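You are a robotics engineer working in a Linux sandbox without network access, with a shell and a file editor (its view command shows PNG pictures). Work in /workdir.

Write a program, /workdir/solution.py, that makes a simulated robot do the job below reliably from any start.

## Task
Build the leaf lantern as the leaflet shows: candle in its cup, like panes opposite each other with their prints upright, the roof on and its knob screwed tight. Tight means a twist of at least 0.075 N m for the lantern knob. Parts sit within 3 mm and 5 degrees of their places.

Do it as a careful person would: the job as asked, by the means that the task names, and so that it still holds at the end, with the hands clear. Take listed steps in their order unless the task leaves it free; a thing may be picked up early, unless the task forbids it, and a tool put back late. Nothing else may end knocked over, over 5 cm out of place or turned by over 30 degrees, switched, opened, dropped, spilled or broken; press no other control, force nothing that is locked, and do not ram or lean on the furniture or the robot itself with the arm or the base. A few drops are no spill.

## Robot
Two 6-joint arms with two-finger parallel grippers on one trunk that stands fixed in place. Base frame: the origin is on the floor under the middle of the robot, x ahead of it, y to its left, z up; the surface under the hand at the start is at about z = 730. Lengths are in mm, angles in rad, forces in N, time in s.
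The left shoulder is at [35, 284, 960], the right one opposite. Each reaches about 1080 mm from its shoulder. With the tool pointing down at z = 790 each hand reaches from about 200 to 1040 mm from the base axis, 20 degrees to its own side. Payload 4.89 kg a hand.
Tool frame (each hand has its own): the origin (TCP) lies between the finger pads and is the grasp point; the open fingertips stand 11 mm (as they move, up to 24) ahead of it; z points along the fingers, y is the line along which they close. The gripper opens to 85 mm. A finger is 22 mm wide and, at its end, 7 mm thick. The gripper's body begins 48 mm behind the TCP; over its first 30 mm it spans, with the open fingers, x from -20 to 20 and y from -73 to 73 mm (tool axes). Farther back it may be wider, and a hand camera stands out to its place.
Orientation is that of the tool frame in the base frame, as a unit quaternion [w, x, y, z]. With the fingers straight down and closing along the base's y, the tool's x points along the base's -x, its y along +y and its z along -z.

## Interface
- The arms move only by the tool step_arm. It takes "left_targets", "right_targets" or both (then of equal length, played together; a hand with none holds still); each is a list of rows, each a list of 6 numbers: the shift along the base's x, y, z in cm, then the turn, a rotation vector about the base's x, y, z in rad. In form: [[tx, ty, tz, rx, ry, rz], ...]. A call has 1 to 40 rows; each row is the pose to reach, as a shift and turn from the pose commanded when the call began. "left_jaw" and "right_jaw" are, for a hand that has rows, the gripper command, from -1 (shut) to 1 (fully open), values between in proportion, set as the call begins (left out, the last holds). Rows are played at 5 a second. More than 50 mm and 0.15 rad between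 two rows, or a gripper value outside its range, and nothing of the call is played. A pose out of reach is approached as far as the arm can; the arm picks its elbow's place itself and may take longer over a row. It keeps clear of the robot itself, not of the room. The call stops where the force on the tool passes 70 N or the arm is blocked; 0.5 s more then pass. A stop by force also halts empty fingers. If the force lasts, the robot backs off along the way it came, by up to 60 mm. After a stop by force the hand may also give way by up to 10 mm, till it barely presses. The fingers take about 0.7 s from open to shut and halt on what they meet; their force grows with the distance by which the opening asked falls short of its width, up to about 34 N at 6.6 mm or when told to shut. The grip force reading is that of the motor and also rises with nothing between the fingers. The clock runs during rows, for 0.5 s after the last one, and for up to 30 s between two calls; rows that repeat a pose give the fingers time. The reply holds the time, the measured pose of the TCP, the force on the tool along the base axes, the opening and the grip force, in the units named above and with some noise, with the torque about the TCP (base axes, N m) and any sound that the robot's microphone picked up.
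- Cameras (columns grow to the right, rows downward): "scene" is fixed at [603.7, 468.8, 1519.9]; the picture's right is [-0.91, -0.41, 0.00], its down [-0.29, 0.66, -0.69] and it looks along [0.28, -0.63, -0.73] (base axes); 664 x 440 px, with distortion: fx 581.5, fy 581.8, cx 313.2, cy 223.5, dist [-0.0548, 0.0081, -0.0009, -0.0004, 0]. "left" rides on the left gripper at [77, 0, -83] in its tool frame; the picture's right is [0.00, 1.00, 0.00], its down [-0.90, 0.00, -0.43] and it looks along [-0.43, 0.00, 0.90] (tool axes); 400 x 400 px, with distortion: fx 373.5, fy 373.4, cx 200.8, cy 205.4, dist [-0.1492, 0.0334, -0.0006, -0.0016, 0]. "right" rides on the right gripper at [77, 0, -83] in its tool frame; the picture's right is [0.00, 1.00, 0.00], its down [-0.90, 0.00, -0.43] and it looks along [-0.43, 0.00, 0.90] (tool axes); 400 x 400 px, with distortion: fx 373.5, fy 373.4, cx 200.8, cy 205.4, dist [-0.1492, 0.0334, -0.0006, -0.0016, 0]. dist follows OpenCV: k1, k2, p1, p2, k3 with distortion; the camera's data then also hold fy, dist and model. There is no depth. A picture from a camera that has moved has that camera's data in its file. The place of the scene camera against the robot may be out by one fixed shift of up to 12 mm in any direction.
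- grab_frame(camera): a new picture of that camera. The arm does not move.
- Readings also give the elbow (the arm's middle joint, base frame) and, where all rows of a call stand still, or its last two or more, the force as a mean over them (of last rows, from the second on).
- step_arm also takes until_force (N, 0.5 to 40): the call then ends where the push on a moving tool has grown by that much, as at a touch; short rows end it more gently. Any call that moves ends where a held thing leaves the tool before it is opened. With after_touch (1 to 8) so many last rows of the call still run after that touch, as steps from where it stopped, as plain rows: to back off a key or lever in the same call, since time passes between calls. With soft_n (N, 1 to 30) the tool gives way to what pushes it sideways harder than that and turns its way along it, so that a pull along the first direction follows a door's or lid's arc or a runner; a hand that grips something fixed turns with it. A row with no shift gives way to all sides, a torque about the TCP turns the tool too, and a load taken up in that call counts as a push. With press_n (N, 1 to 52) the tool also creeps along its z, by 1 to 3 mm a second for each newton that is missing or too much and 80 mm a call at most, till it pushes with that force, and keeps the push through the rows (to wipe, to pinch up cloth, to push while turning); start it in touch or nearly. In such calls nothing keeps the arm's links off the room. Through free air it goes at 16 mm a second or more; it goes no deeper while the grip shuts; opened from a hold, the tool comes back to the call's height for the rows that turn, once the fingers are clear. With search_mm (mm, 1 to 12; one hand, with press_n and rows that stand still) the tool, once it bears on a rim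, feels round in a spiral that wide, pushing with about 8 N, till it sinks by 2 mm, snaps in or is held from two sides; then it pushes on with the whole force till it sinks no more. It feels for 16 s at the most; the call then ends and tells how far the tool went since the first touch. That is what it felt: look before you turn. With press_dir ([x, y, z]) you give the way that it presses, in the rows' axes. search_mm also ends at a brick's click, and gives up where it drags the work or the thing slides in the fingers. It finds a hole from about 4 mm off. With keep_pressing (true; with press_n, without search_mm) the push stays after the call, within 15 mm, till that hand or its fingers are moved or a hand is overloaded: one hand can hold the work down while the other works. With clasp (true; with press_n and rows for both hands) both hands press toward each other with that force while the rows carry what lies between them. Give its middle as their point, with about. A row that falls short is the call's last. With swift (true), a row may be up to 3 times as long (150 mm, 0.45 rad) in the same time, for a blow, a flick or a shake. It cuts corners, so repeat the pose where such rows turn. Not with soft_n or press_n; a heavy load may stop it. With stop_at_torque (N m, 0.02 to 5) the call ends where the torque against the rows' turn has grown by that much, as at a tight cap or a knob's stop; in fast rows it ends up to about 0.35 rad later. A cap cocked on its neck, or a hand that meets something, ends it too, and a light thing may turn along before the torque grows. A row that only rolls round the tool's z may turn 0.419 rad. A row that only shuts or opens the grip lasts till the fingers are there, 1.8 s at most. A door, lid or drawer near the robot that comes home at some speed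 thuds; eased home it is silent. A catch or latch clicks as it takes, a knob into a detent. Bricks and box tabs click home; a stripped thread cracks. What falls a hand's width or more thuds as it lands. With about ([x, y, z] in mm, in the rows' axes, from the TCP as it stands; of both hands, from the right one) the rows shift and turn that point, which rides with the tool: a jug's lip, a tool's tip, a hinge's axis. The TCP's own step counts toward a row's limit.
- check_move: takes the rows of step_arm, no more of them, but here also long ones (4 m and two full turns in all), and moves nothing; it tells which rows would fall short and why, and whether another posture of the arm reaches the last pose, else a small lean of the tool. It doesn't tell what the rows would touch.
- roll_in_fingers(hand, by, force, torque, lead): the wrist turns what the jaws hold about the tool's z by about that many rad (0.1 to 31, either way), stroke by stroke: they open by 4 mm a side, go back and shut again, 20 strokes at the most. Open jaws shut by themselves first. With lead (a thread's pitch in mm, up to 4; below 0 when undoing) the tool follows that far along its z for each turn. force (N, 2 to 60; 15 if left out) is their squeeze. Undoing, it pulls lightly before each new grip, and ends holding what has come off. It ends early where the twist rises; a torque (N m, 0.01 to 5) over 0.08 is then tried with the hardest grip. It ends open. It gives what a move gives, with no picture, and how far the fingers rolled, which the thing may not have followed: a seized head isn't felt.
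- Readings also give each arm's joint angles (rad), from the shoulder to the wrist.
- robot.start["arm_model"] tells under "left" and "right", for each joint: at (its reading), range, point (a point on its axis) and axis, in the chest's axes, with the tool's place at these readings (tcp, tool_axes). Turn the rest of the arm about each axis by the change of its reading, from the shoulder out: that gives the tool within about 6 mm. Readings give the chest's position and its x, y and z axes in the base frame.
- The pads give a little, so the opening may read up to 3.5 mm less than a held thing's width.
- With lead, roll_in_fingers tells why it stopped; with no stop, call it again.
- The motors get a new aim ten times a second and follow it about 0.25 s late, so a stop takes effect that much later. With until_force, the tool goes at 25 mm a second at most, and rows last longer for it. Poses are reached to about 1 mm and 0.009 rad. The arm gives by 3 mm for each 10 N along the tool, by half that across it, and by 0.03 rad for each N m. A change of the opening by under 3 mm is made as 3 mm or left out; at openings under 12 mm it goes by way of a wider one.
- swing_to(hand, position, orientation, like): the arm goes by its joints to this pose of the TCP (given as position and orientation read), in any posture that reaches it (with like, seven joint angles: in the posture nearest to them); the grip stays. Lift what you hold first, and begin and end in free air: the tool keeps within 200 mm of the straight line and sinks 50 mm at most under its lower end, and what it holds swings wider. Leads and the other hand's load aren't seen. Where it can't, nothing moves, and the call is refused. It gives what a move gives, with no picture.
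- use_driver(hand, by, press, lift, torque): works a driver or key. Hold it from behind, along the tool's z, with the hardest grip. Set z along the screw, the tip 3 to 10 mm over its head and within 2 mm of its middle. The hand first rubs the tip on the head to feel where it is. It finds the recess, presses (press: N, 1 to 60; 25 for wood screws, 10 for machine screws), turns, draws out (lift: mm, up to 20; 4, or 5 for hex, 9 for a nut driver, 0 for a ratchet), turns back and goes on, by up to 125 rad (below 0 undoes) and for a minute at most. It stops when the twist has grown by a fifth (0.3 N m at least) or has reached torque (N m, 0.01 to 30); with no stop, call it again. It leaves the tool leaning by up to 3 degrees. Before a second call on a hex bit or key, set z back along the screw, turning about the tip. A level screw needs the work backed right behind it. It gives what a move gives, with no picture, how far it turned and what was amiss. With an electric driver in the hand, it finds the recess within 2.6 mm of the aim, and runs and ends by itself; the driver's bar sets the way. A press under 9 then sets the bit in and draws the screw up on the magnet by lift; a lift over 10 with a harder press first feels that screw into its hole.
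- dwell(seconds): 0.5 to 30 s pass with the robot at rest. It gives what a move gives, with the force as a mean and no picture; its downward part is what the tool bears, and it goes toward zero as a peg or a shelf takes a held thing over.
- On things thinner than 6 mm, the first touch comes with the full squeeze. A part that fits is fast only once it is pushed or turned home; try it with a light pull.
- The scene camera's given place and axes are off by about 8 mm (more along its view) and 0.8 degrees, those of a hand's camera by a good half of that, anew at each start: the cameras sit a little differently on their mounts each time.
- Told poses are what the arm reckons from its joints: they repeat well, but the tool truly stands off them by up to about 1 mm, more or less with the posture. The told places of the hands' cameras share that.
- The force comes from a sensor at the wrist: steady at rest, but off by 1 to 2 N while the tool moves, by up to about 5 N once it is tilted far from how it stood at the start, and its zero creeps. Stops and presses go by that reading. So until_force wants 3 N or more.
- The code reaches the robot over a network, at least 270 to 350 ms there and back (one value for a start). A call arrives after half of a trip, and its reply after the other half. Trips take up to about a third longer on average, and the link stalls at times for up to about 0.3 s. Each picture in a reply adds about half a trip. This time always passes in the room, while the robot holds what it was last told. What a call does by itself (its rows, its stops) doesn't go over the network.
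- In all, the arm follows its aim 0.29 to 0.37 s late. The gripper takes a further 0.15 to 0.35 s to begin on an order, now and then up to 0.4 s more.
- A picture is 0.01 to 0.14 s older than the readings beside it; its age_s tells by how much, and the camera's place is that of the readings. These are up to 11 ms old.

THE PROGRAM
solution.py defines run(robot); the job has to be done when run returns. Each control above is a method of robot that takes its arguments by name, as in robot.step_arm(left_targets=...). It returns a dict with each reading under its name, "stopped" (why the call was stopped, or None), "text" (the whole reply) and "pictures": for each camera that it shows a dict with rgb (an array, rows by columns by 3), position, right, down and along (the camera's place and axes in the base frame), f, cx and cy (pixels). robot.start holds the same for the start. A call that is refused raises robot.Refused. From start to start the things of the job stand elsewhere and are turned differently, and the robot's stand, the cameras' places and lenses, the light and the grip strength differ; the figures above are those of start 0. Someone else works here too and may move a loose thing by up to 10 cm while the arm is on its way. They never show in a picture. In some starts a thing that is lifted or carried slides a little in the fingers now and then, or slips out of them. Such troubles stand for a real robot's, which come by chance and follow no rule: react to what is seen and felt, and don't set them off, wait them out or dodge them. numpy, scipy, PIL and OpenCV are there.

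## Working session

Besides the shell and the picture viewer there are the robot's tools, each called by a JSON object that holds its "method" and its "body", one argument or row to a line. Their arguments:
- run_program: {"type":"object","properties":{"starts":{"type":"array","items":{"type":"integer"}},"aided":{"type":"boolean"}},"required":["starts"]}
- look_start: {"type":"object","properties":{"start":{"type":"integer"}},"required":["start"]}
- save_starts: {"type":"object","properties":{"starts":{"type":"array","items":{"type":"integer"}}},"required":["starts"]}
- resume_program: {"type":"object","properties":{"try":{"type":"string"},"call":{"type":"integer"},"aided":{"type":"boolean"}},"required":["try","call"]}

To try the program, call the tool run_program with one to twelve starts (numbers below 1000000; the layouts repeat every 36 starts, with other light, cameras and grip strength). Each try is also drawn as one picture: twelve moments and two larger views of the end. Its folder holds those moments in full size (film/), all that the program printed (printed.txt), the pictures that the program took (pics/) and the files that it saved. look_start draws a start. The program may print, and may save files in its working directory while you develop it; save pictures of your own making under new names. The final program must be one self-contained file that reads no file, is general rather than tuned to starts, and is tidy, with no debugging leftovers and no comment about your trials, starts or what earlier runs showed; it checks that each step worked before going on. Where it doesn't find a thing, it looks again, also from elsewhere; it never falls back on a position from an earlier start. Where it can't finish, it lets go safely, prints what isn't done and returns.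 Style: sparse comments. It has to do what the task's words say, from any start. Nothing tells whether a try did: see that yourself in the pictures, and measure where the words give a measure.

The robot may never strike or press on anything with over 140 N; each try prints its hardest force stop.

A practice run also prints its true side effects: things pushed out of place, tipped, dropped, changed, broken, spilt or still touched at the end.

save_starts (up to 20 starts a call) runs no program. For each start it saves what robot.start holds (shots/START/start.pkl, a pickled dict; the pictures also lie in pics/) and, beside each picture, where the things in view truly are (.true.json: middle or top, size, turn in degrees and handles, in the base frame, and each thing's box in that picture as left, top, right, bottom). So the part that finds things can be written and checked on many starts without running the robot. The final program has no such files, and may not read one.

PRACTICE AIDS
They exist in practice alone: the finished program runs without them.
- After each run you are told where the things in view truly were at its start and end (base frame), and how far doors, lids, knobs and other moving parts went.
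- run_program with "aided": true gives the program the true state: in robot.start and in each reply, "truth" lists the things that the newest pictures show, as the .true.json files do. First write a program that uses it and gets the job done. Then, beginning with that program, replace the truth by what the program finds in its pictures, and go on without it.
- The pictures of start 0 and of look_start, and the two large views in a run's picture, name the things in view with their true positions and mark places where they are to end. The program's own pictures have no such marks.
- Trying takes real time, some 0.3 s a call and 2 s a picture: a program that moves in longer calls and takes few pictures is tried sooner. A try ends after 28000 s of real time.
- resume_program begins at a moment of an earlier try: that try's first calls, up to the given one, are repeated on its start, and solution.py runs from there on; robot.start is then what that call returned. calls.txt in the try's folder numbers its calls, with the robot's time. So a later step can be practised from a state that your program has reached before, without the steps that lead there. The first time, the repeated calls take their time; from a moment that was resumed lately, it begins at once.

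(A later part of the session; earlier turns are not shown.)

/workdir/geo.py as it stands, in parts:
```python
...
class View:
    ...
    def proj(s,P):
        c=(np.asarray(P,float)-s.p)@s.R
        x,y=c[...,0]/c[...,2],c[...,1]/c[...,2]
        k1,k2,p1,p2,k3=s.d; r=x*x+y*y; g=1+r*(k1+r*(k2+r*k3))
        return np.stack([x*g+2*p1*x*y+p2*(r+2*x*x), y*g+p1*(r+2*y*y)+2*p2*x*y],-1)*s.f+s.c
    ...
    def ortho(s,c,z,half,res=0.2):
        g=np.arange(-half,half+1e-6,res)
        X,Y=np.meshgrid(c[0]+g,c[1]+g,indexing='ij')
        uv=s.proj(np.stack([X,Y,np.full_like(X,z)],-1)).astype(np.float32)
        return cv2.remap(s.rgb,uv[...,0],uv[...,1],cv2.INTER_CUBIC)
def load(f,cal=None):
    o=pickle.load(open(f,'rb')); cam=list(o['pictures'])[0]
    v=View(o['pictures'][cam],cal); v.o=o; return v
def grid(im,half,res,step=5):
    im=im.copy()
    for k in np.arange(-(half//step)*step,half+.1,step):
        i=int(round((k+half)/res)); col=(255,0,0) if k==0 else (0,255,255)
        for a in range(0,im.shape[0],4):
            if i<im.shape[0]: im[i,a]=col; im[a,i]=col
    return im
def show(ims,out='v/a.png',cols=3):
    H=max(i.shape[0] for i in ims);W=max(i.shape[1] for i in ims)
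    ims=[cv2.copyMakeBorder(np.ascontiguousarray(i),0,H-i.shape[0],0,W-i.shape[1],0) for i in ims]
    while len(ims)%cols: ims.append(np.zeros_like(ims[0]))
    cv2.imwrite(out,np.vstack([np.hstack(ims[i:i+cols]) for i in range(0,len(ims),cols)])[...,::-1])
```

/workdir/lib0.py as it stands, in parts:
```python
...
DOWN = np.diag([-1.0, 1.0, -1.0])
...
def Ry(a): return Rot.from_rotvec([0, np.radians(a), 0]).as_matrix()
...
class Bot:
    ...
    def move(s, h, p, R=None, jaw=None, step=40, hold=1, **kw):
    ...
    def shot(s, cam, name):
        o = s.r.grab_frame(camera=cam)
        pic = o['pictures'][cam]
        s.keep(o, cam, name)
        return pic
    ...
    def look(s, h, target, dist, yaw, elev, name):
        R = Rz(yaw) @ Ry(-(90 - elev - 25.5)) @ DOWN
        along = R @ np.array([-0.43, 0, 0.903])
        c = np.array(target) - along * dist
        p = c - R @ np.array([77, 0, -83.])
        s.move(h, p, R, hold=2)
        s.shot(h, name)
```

View /workdir/v/a.png

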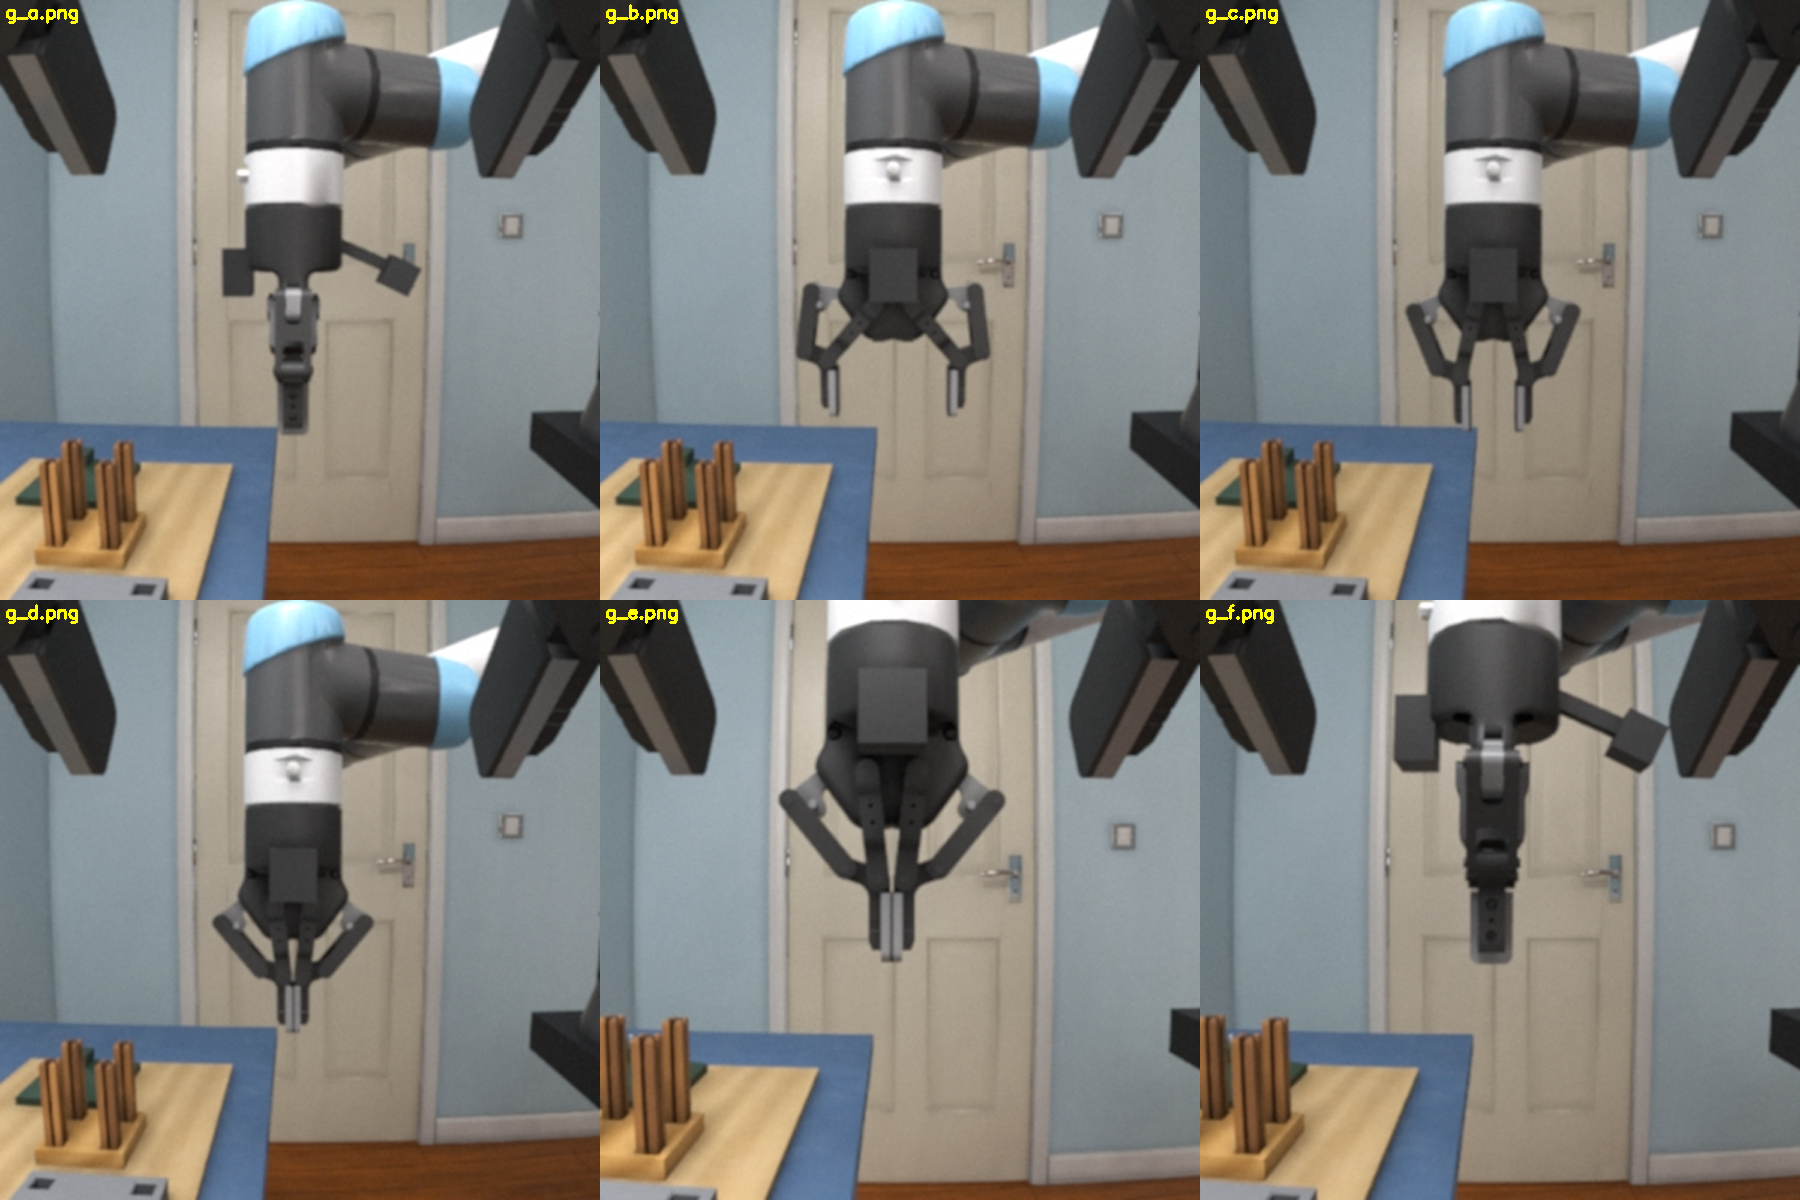

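View /workdir/v/b.png

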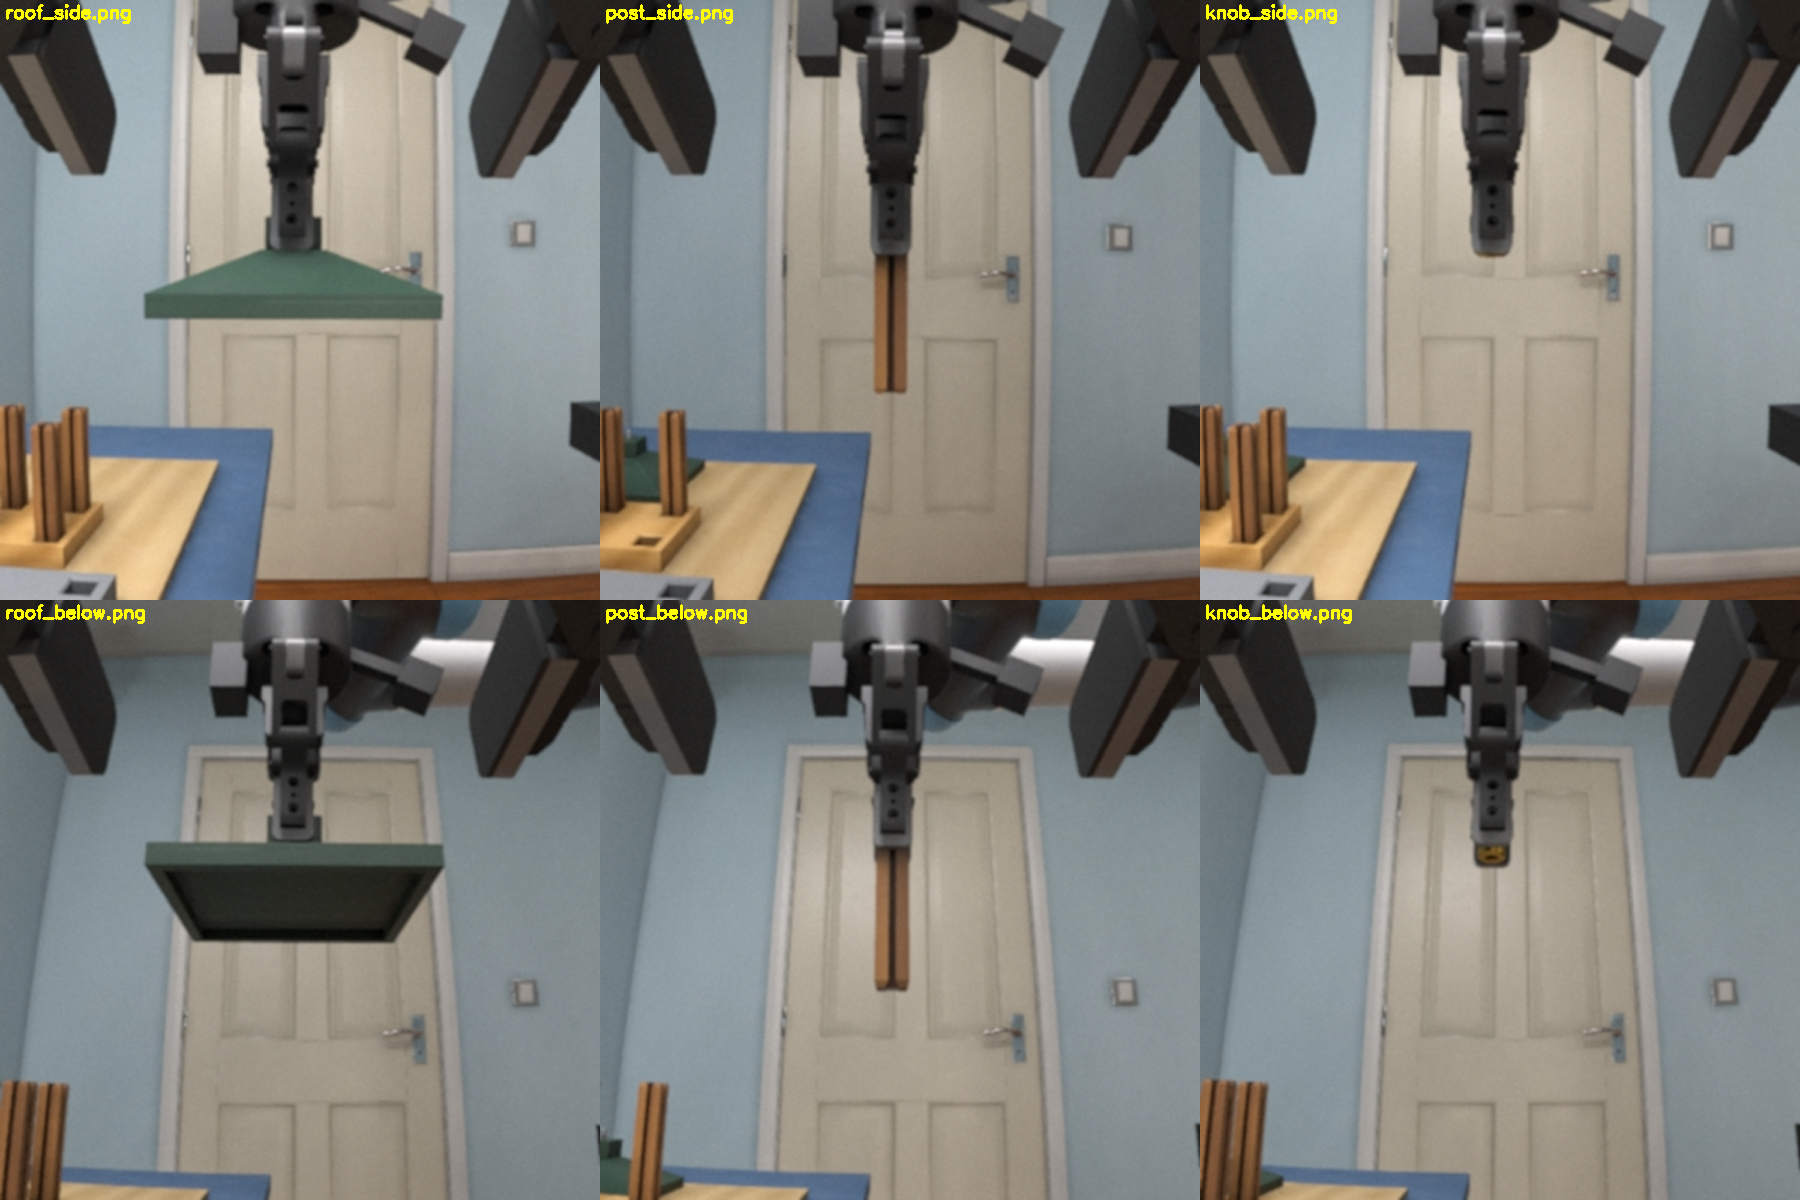

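View /workdir/v/c.png

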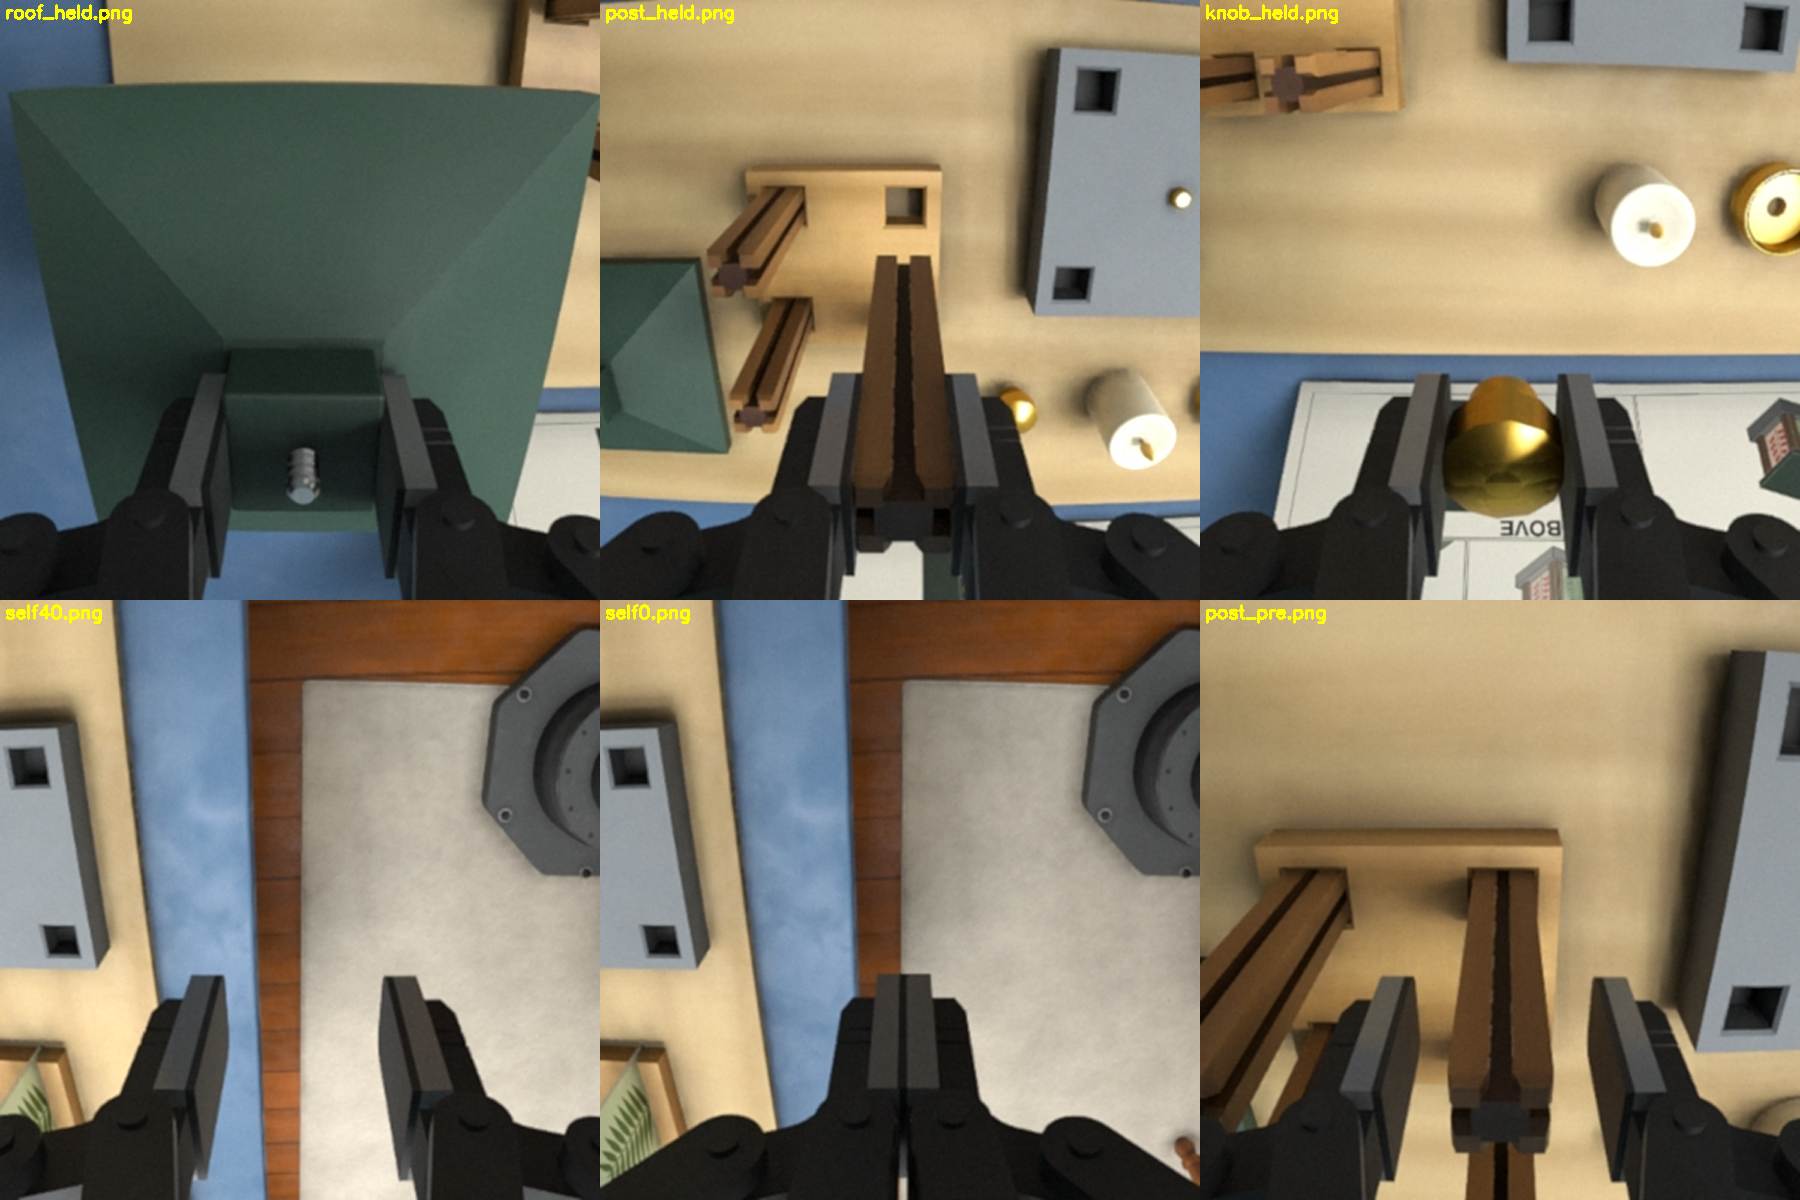

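```bash
cd /workdir; cat >> geo.py <<'E'
def side(v,c,half,res,gr=10,ax=1):
    g=np.arange(-half,half+1e-6,res)
    A,Z=np.meshgrid(g,-g)
    P=np.zeros(A.shape+(3,))+c; P[...,1-ax]+=A; P[...,2]+=Z
    uv=v.proj(P).astype(np.float32)
    im=cv2.remap(v.rgb,uv[...,0],uv[...,1],cv2.INTER_CUBIC)
    im=(255*(im/255.)**0.6).astype(np.uint8)
    return grid(im,half,res,gr)
E
python3 - <<'E'
from geo import *
d='runs/005_start0/'
c=np.array([560,-100,950.])
ims=[side(load(d+n+'.pkl'),c+[0,0,60],100,1/3.) for n in ['g_b','g_c','g_e','g_f']]
ims+=[side(load(d+'roof_side.pkl'),np.array([560,-100+66,950.]),75,0.25),side(load(d+'roof_side.pkl'),np.array([560,-100+15,950.]),75,0.25)]
show(ims)
ims=[]
v=load(d+'roof_below.pkl')
im=v.ortho((560,-100),943,75,0.25); ims.append(grid((255*(im/255.)**0.4).astype(np.uint8),75,0.25,10))
ims.append(side(load(d+'post_side.pkl'),np.array([560,-100+9,930.]),45,0.15))
ims.append(cv2.resize(load(d+'knob_below.pkl').rgb[::-1,::-1][140:200,165:225],None,fx=10,fy=10,interpolation=cv2.INTER_CUBIC))
d='runs/004_start0/'
ims.append(grid(load(d+'post_c.pkl').ortho((752,-210),851,15,0.05),15,0.05,3))
ims.append(grid(load(d+'cup_a.pkl').ortho((877,3),761,30,0.1),30,0.1,5))
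ims.append(grid(load(d+'base_c.pkl').ortho((742-48,-75+48),765,15,0.05),15,0.05,3))
show(ims,'v/b.png')
E
```

```text
(no output)
```

View /workdir/v/a.png

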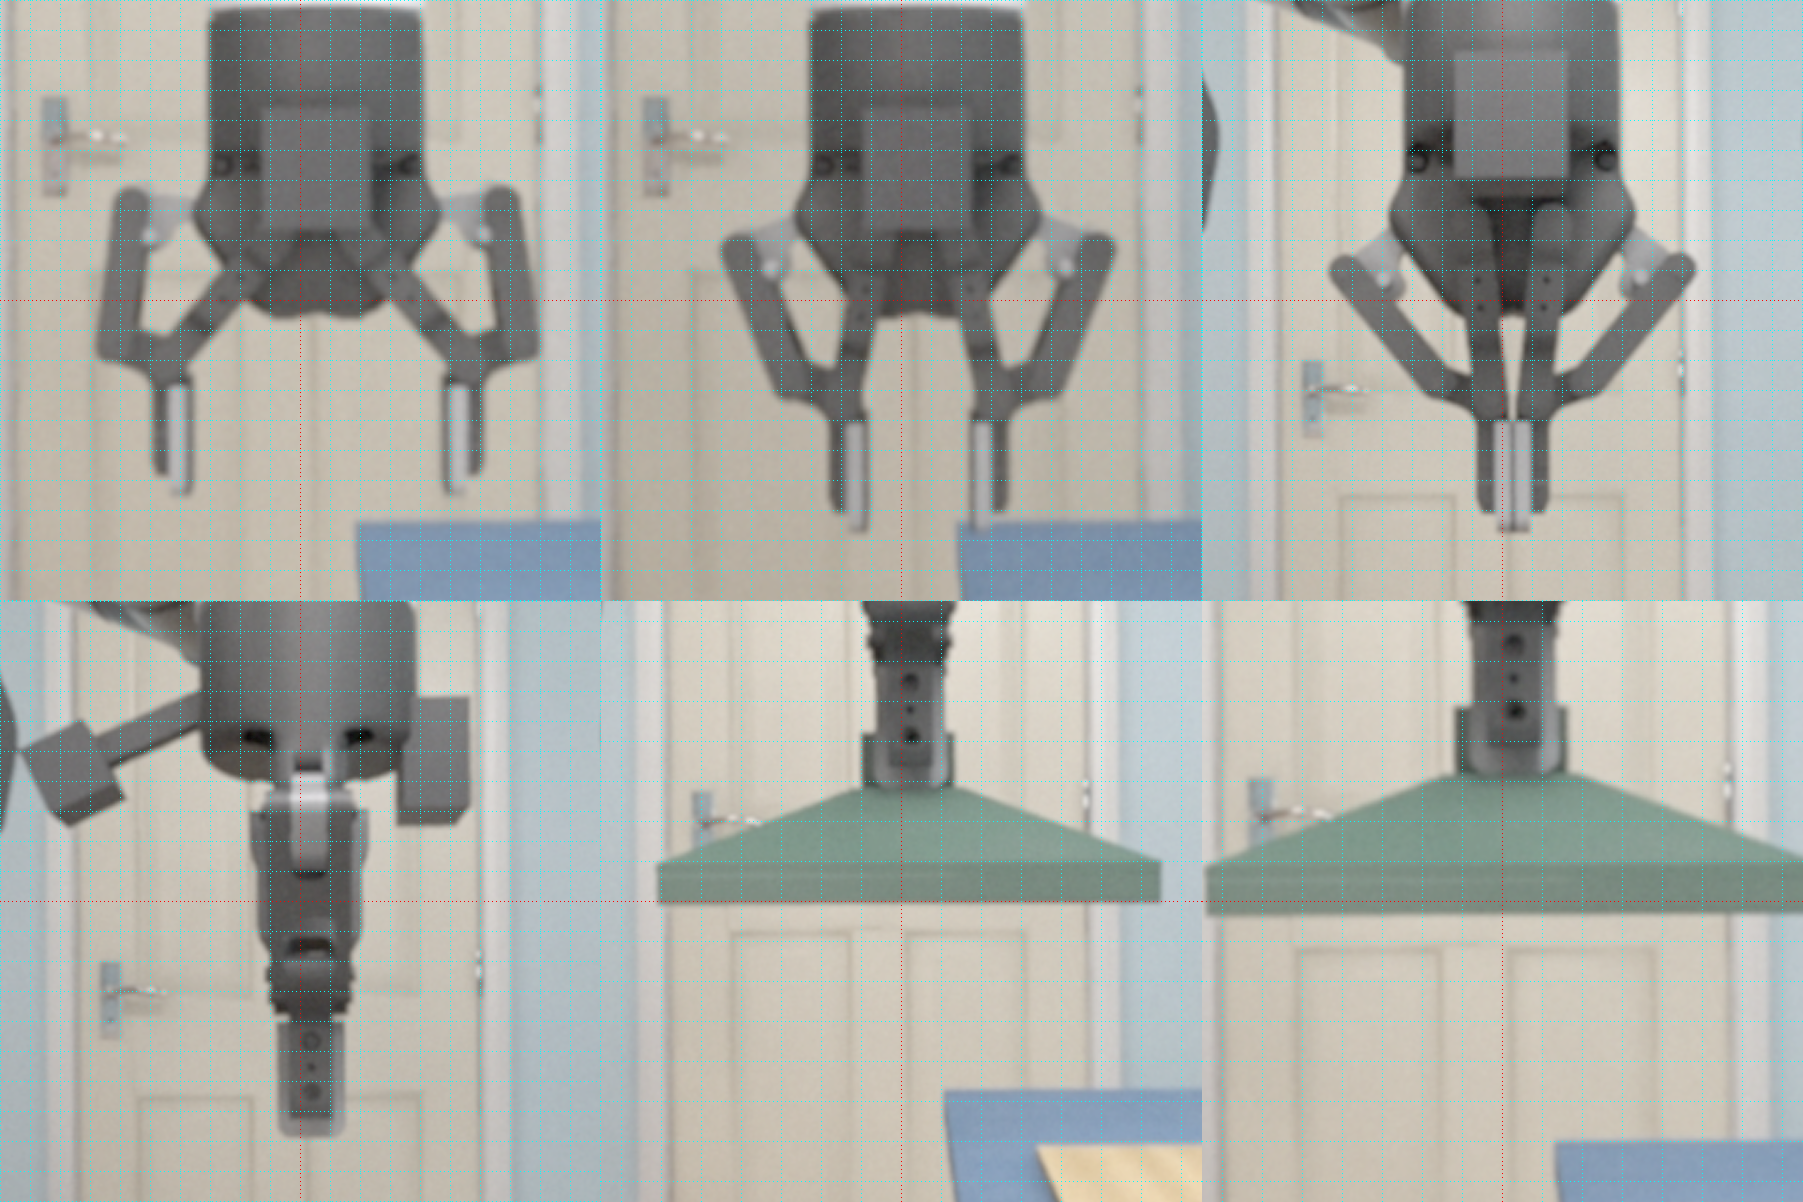

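View /workdir/v/b.png

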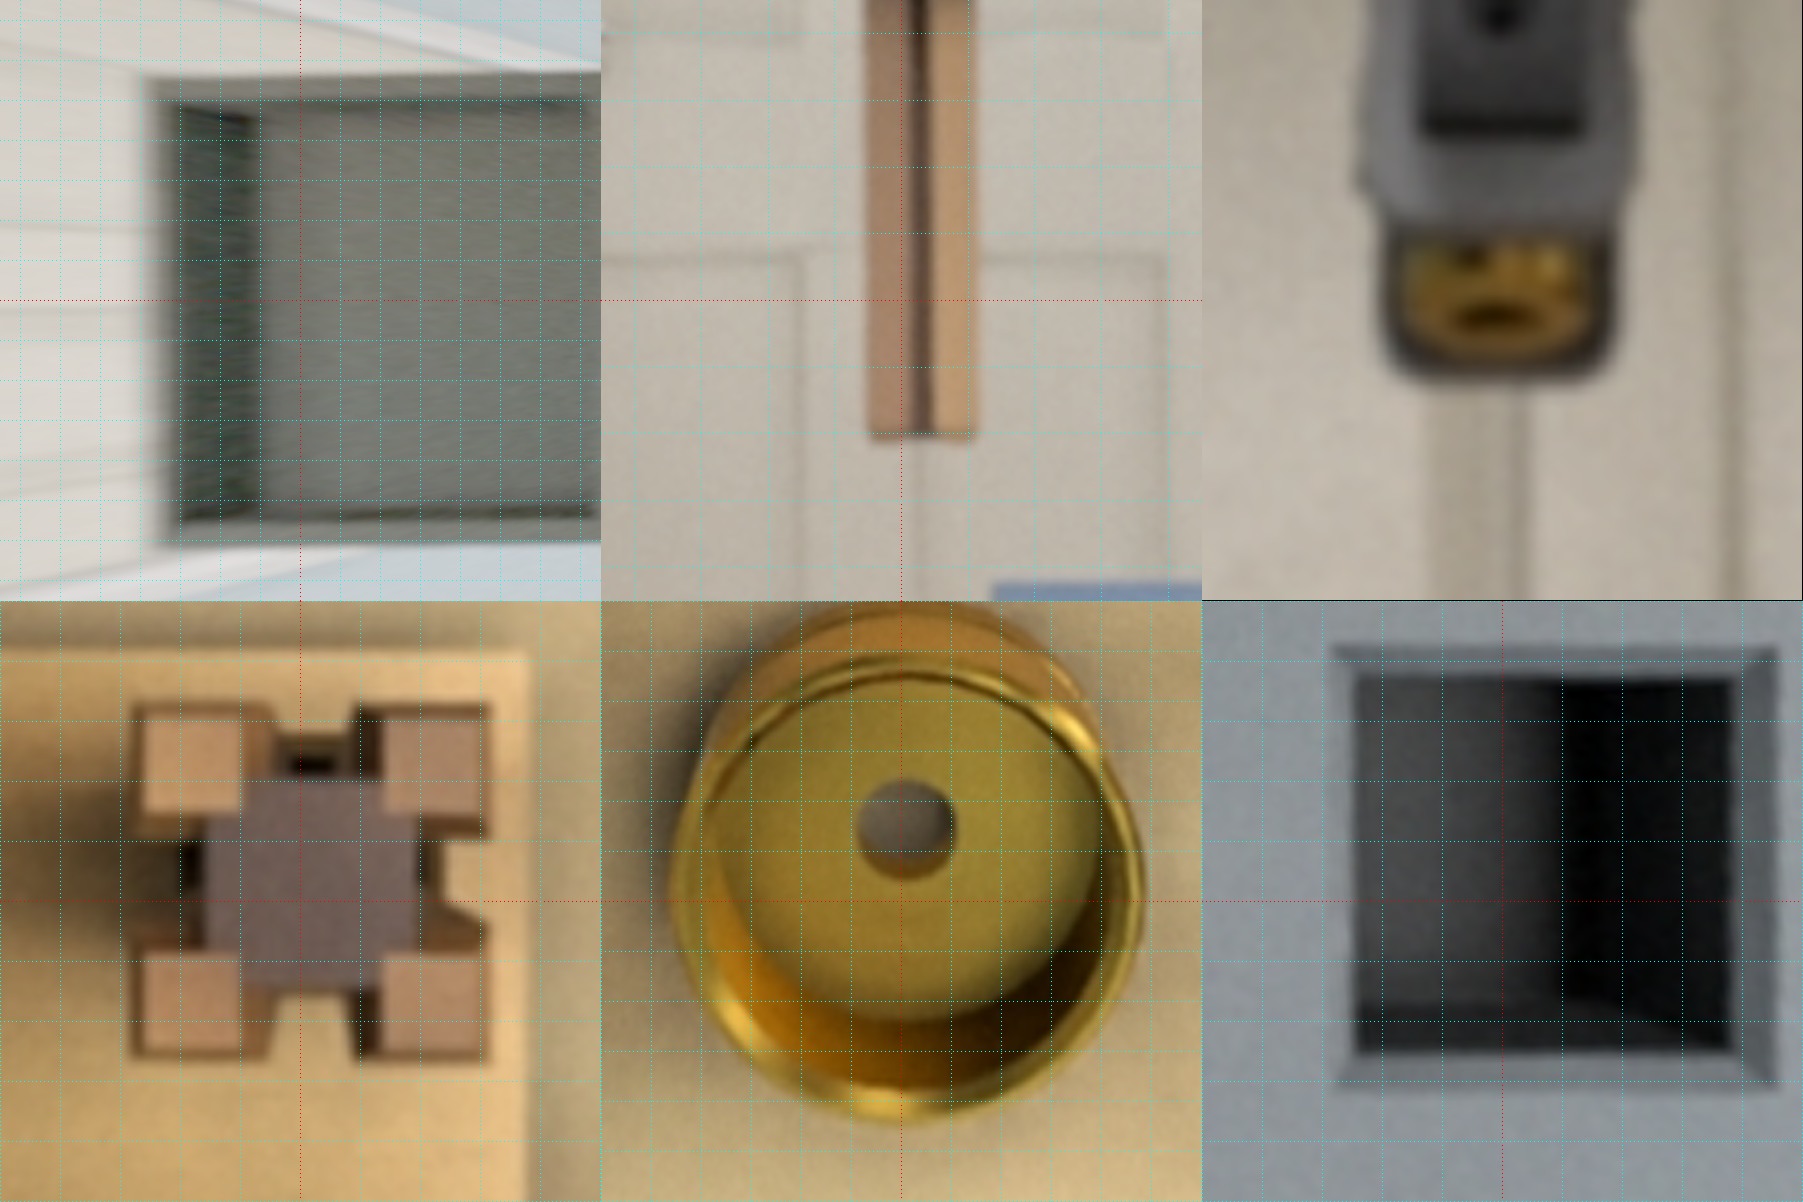

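```bash
cd /workdir; cat >> lib0.py <<'E'
    def down(s, h, p, zs, R=None):
        for z in zs:
            o = s.move(h, [p[0], p[1], z], R, step=4, hold=2)
            tx = [l for l in o['text'].split('\n') if not l.startswith(('t:', 'left_', 'right_', 'chest', 'left joints', 'right joints'))]
            if tx: print('    ', tx)
            if o[h + '_contact_force'][2] > 25: break
        return o
    def truth(s, *names):
        o = s.r.grab_frame(camera='scene')
        for t in o['truth']:
            if any(n in t['name'] for n in names): print('   TRUTH', t['name'], t['centre'], t['yaw'], t['tilt'], t['foot_top_z'], t['size'])
def J(w): return w / 42.5 - 1
def tip(w): return 24 - 57 + np.sqrt(57 ** 2 - (w / 2 - 5.7) ** 2)
E
cat lib0.py > solution.py; cat >> solution.py <<'E'
def run(robot):
    b = Bot(robot)
    b.move('left', [520, 450, 1080])
    h='right'
    B=np.array([742,-75.])
    def pick(h, c, R, w, wo, up=930):
        p=np.array(c,float)-R[:,2]*(tip(w)-8)
        off=p-c
        b.move(h,[p[0],p[1],up],R,jaw=J(wo))
        b.move(h,p,R,hold=2)
        b.move(h,p,R,jaw=-1,hold=5)
        b.move(h,[p[0],p[1],up],R)
        return off
    def release(h,wo,up=930):
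        p=np.array(b.last[h+'_position']); 
        b.move(h,b.p[h]+[0,0,p[2]-b.p[h][2]],hold=1)
        b.move(h,b.p[h],jaw=J(wo),hold=5)
        b.move(h,[p[0],p[1],up])
    R=Ry(-15)@DOWN
    print('CUP')
    off=pick(h,[877,3,754],R,47,62,860)
    q=B+off[:2]
    b.move(h,[*q,860],R)
    z0=754-741+off[2]
    b.down(h,q,[z0+z for z in (778,773,771,769,767,765,763,761)])
    b.shot(h,'cup_in')
    release(h,60,860)
    b.truth('cup','base')
    print('CANDLE')
    off=pick(h,[877,-75,778],R,40,56,880)
    q=B+off[:2]
    b.move(h,[*q,880],R)
    z0=778-741+off[2]
    b.down(h,q,[z0+z for z in (792,785,781,777,774,771,769,767)])
    release(h,54,900)
    b.truth('cup','base','candle')
    b.shot(h,'candle_in')
    for (px,py),(sx,sy) in zip([(752,-210),(812,-210),(752,-270),(812,-270)],[(1,1),(1,-1),(-1,1),(-1,-1)]):
        print('POST')
        R=DOWN
        off=pick(h,[px,py,832],R,18,34,985)
        q=B+48*np.array([sx,sy])
        b.move(h,[*q,985],R)
        z0=832-741+off[2]
        b.down(h,q,[z0+z for z in (770,764,761,757,753,750,747,745,743,741,739)])
        release(h,32,985)
        b.truth('post','base')
    b.look(h,[742,-75,850], 200, 0, 85, 'posts_in')
E
```

```text
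(no output)
```

{"method": "run_program", "body": {
  "starts": [0],
  "aided": true
}}

```text
start 0: the program ran to its end; ended at 231 s after 118 calls; force stops 0; side effects: none; picture: runs/006_start0/film.png
truly, at the start (base frame, mm): lantern cup middle [877.0, 3.0, 751.0], turned -90.0 degrees; battery candle middle [877.0, -75.0, 772.0], turned -90.0 degrees; grooved post middle [752.0, -210.0, 796.0], turned -90.0 degrees; grooved post middle [752.0, -270.0, 796.0], turned -90.0 degrees; grooved post middle [812.0, -210.0, 796.0], turned -90.0 degrees; grooved post middle [812.0, -270.0, 796.0], turned -90.0 degrees; fern pane middle [738.0, 110.0, 785.0], turned -90.0 degrees; fern pane middle [902.0, 110.0, 785.0], turned -90.0 degrees; berry pane middle [790.0, 110.0, 785.0], turned -90.0 degrees; berry pane middle [846.0, 110.0, 785.0], turned -90.0 degrees; lantern roof middle [852.0, -390.0, 772.0], turned -90.0 degrees; lantern knob middle [877.0, -143.0, 755.0], turned -90.0 degrees; slate lantern base middle [742.0, -75.0, 757.0], turned -90.0 degrees; lantern board middle [812.0, -75.0, 744.0], turned -90.0 degrees
truly, at the end (base frame, mm): lantern cup middle [743.0, -74.0, 777.0], turned -90.0 degrees; battery candle middle [743.0, -74.0, 805.0], turned -90.0 degrees; grooved post middle [791.0, -26.0, 804.0], turned -90.0 degrees; grooved post middle [694.0, -26.0, 804.0], turned -90.0 degrees; grooved post middle [790.0, -122.0, 804.0], turned -90.0 degrees; grooved post middle [695.0, -122.0, 804.0], turned -90.0 degrees; fern pane middle [739.0, 110.0, 785.0], turned -90.0 degrees; fern pane middle [902.0, 110.0, 785.0], turned -90.0 degrees; berry pane middle [790.0, 110.0, 785.0], turned -90.0 degrees;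 berry pane middle [845.0, 110.0, 785.0], turned -90.0 degrees; lantern roof middle [852.0, -390.0, 772.0], turned -90.0 degrees; lantern knob middle [877.0, -143.0, 755.0], turned -90.0 degrees; slate lantern base middle [742.0, -75.0, 757.0], turned -90.0 degrees; lantern board middle [812.0, -75.0, 744.0], turned -90.0 degrees; lantern leaflet middle [1093.0, -61.0, 863.0], turned -90.0 degrees
h: 85.1
left_finger_force: 0.0
left_joint angles: [-0.361, -0.11, 0.0, 1.834, 1.724, 1.571, -0.361]
left_elbow: [18.9, 396.9, 1382.0]
right_position: [695.2, -122.8, 855.4]
right_orientation: [0.002, 0.001, 1.0, -0.001]
right_contact_force: [-3.2, -1.4, 26.3]
right_mean force: [-3.32, -1.44, 26.24]
right_torque: [-0.02, 0.07, 0.0]
right_grip_width: 17.9
right_finger_force: 33.6
right_joint angles: [0.246, 0.641, 0.0, 1.478, 2.121, 1.574, 0.248]
right_elbow: [304.0, -351.0, 1301.1]
right joints allow a turn about the tool's z of: [2.793, -3.316]
chest position: [-0.6, 0.1, 960.0]
chest axes: [[1.0, 0.0, 0.0007], [0.0, 1.0, -0.0001], [-0.0007, 0.0001, 1.0]]
move right [ 694.  -123.   847.9] -> [695.2, -122.8, 855.4] [-3.2, -1.4, 26.3] [-0.02, 0.07, 0.0] 17.9 33.6 None [] 221.9
move right [ 695.2 -122.8  855.4] -> [695.3, -122.8, 855.4] [-3.2, -1.3, 26.1] [-0.02, 0.06, 0.01] 17.9 34.1 None [] 223.2
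move right [ 695.2 -122.8  855.4] -> [695.2, -122.6, 854.5] [-0.2, -0.4, 0.0] [0.04, -0.02, 0.01] 32.0 0.1 None [] 226.2
SHORT t: 228.1
left_position: [519.9, 450.0, 1080.1]
left_orientation: [0.0, 0.0, 1.0, 0.0]
left_contact_force: [-0.2, -0.3, -0.4]
left_torque: [0.02, -0.02, 0.04]
left_grip_width: 85.1
left_finger_force: 0.0
left_joint angles: [-0.361, -0.11, 0.0, 1.834, 1.724, 1.571, -0.361]
left_elbow: [18.9, 396.9, 1382.0]
right_position: [693.1, -123.2, 971.8]
right_orientation: [0.002, 0.001, 1.0, -0.001]
right_contact_force: [-0.8, -0.4, 0.0]
right_torque: [0.04, -0.12, -0.02]
right_grip_width: 32.0
right_finger_force: 0.0
right_joint angles: [0.246, 0.52, 0.0, 1.349, 1.873, 1.574, 0.248]
right_elbow: [263.1, -362.0, 1329.1]
right joints allow a turn about the tool's z of: [2.793, -3.316]
chest position: [0.2, 0.1, 960.1]
chest axes: [[1.0, 0.0, 0.0], [0.0, 1.0, 0.0], [0.0, 0.0, 1.0]]
move right [ 695.2 -122.8  985. ] -> [693.1, -123.2, 971.8] [-0.8, -0.4, 0.0] [0.04, -0.12, -0.02] 32.0 0.0 None [] 228.1
   TRUTH grooved post [791.0, -26.0, 804.0] -90.0 0 [749.0, 859.0] [18.0, 18.0, 110.0]
   TRUTH grooved post [694.0, -26.0, 804.0] -90.0 0 [749.0, 859.0] [18.0, 18.0, 110.0]
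   TRUTH grooved post [790.0, -122.0, 804.0] -90.0 0 [749.0, 859.0] [18.0, 18.0, 110.0]
   TRUTH grooved post [695.0, -122.0, 804.0] -90.0 0 [749.0, 859.0] [18.0, 18.0, 110.0]
   TRUTH slate lantern base [742.0, -75.0, 757.0] -90.0 0 [741.0, 773.0] [132.0, 132.0, 32.0]
move right [767.8 -75.  944.6] -> [767.9, -75.0, 945.0] [-0.2, -0.2, 0.5] [0.03, -0.05, -0.03] 32.0 0.1 None [] 230.7
```

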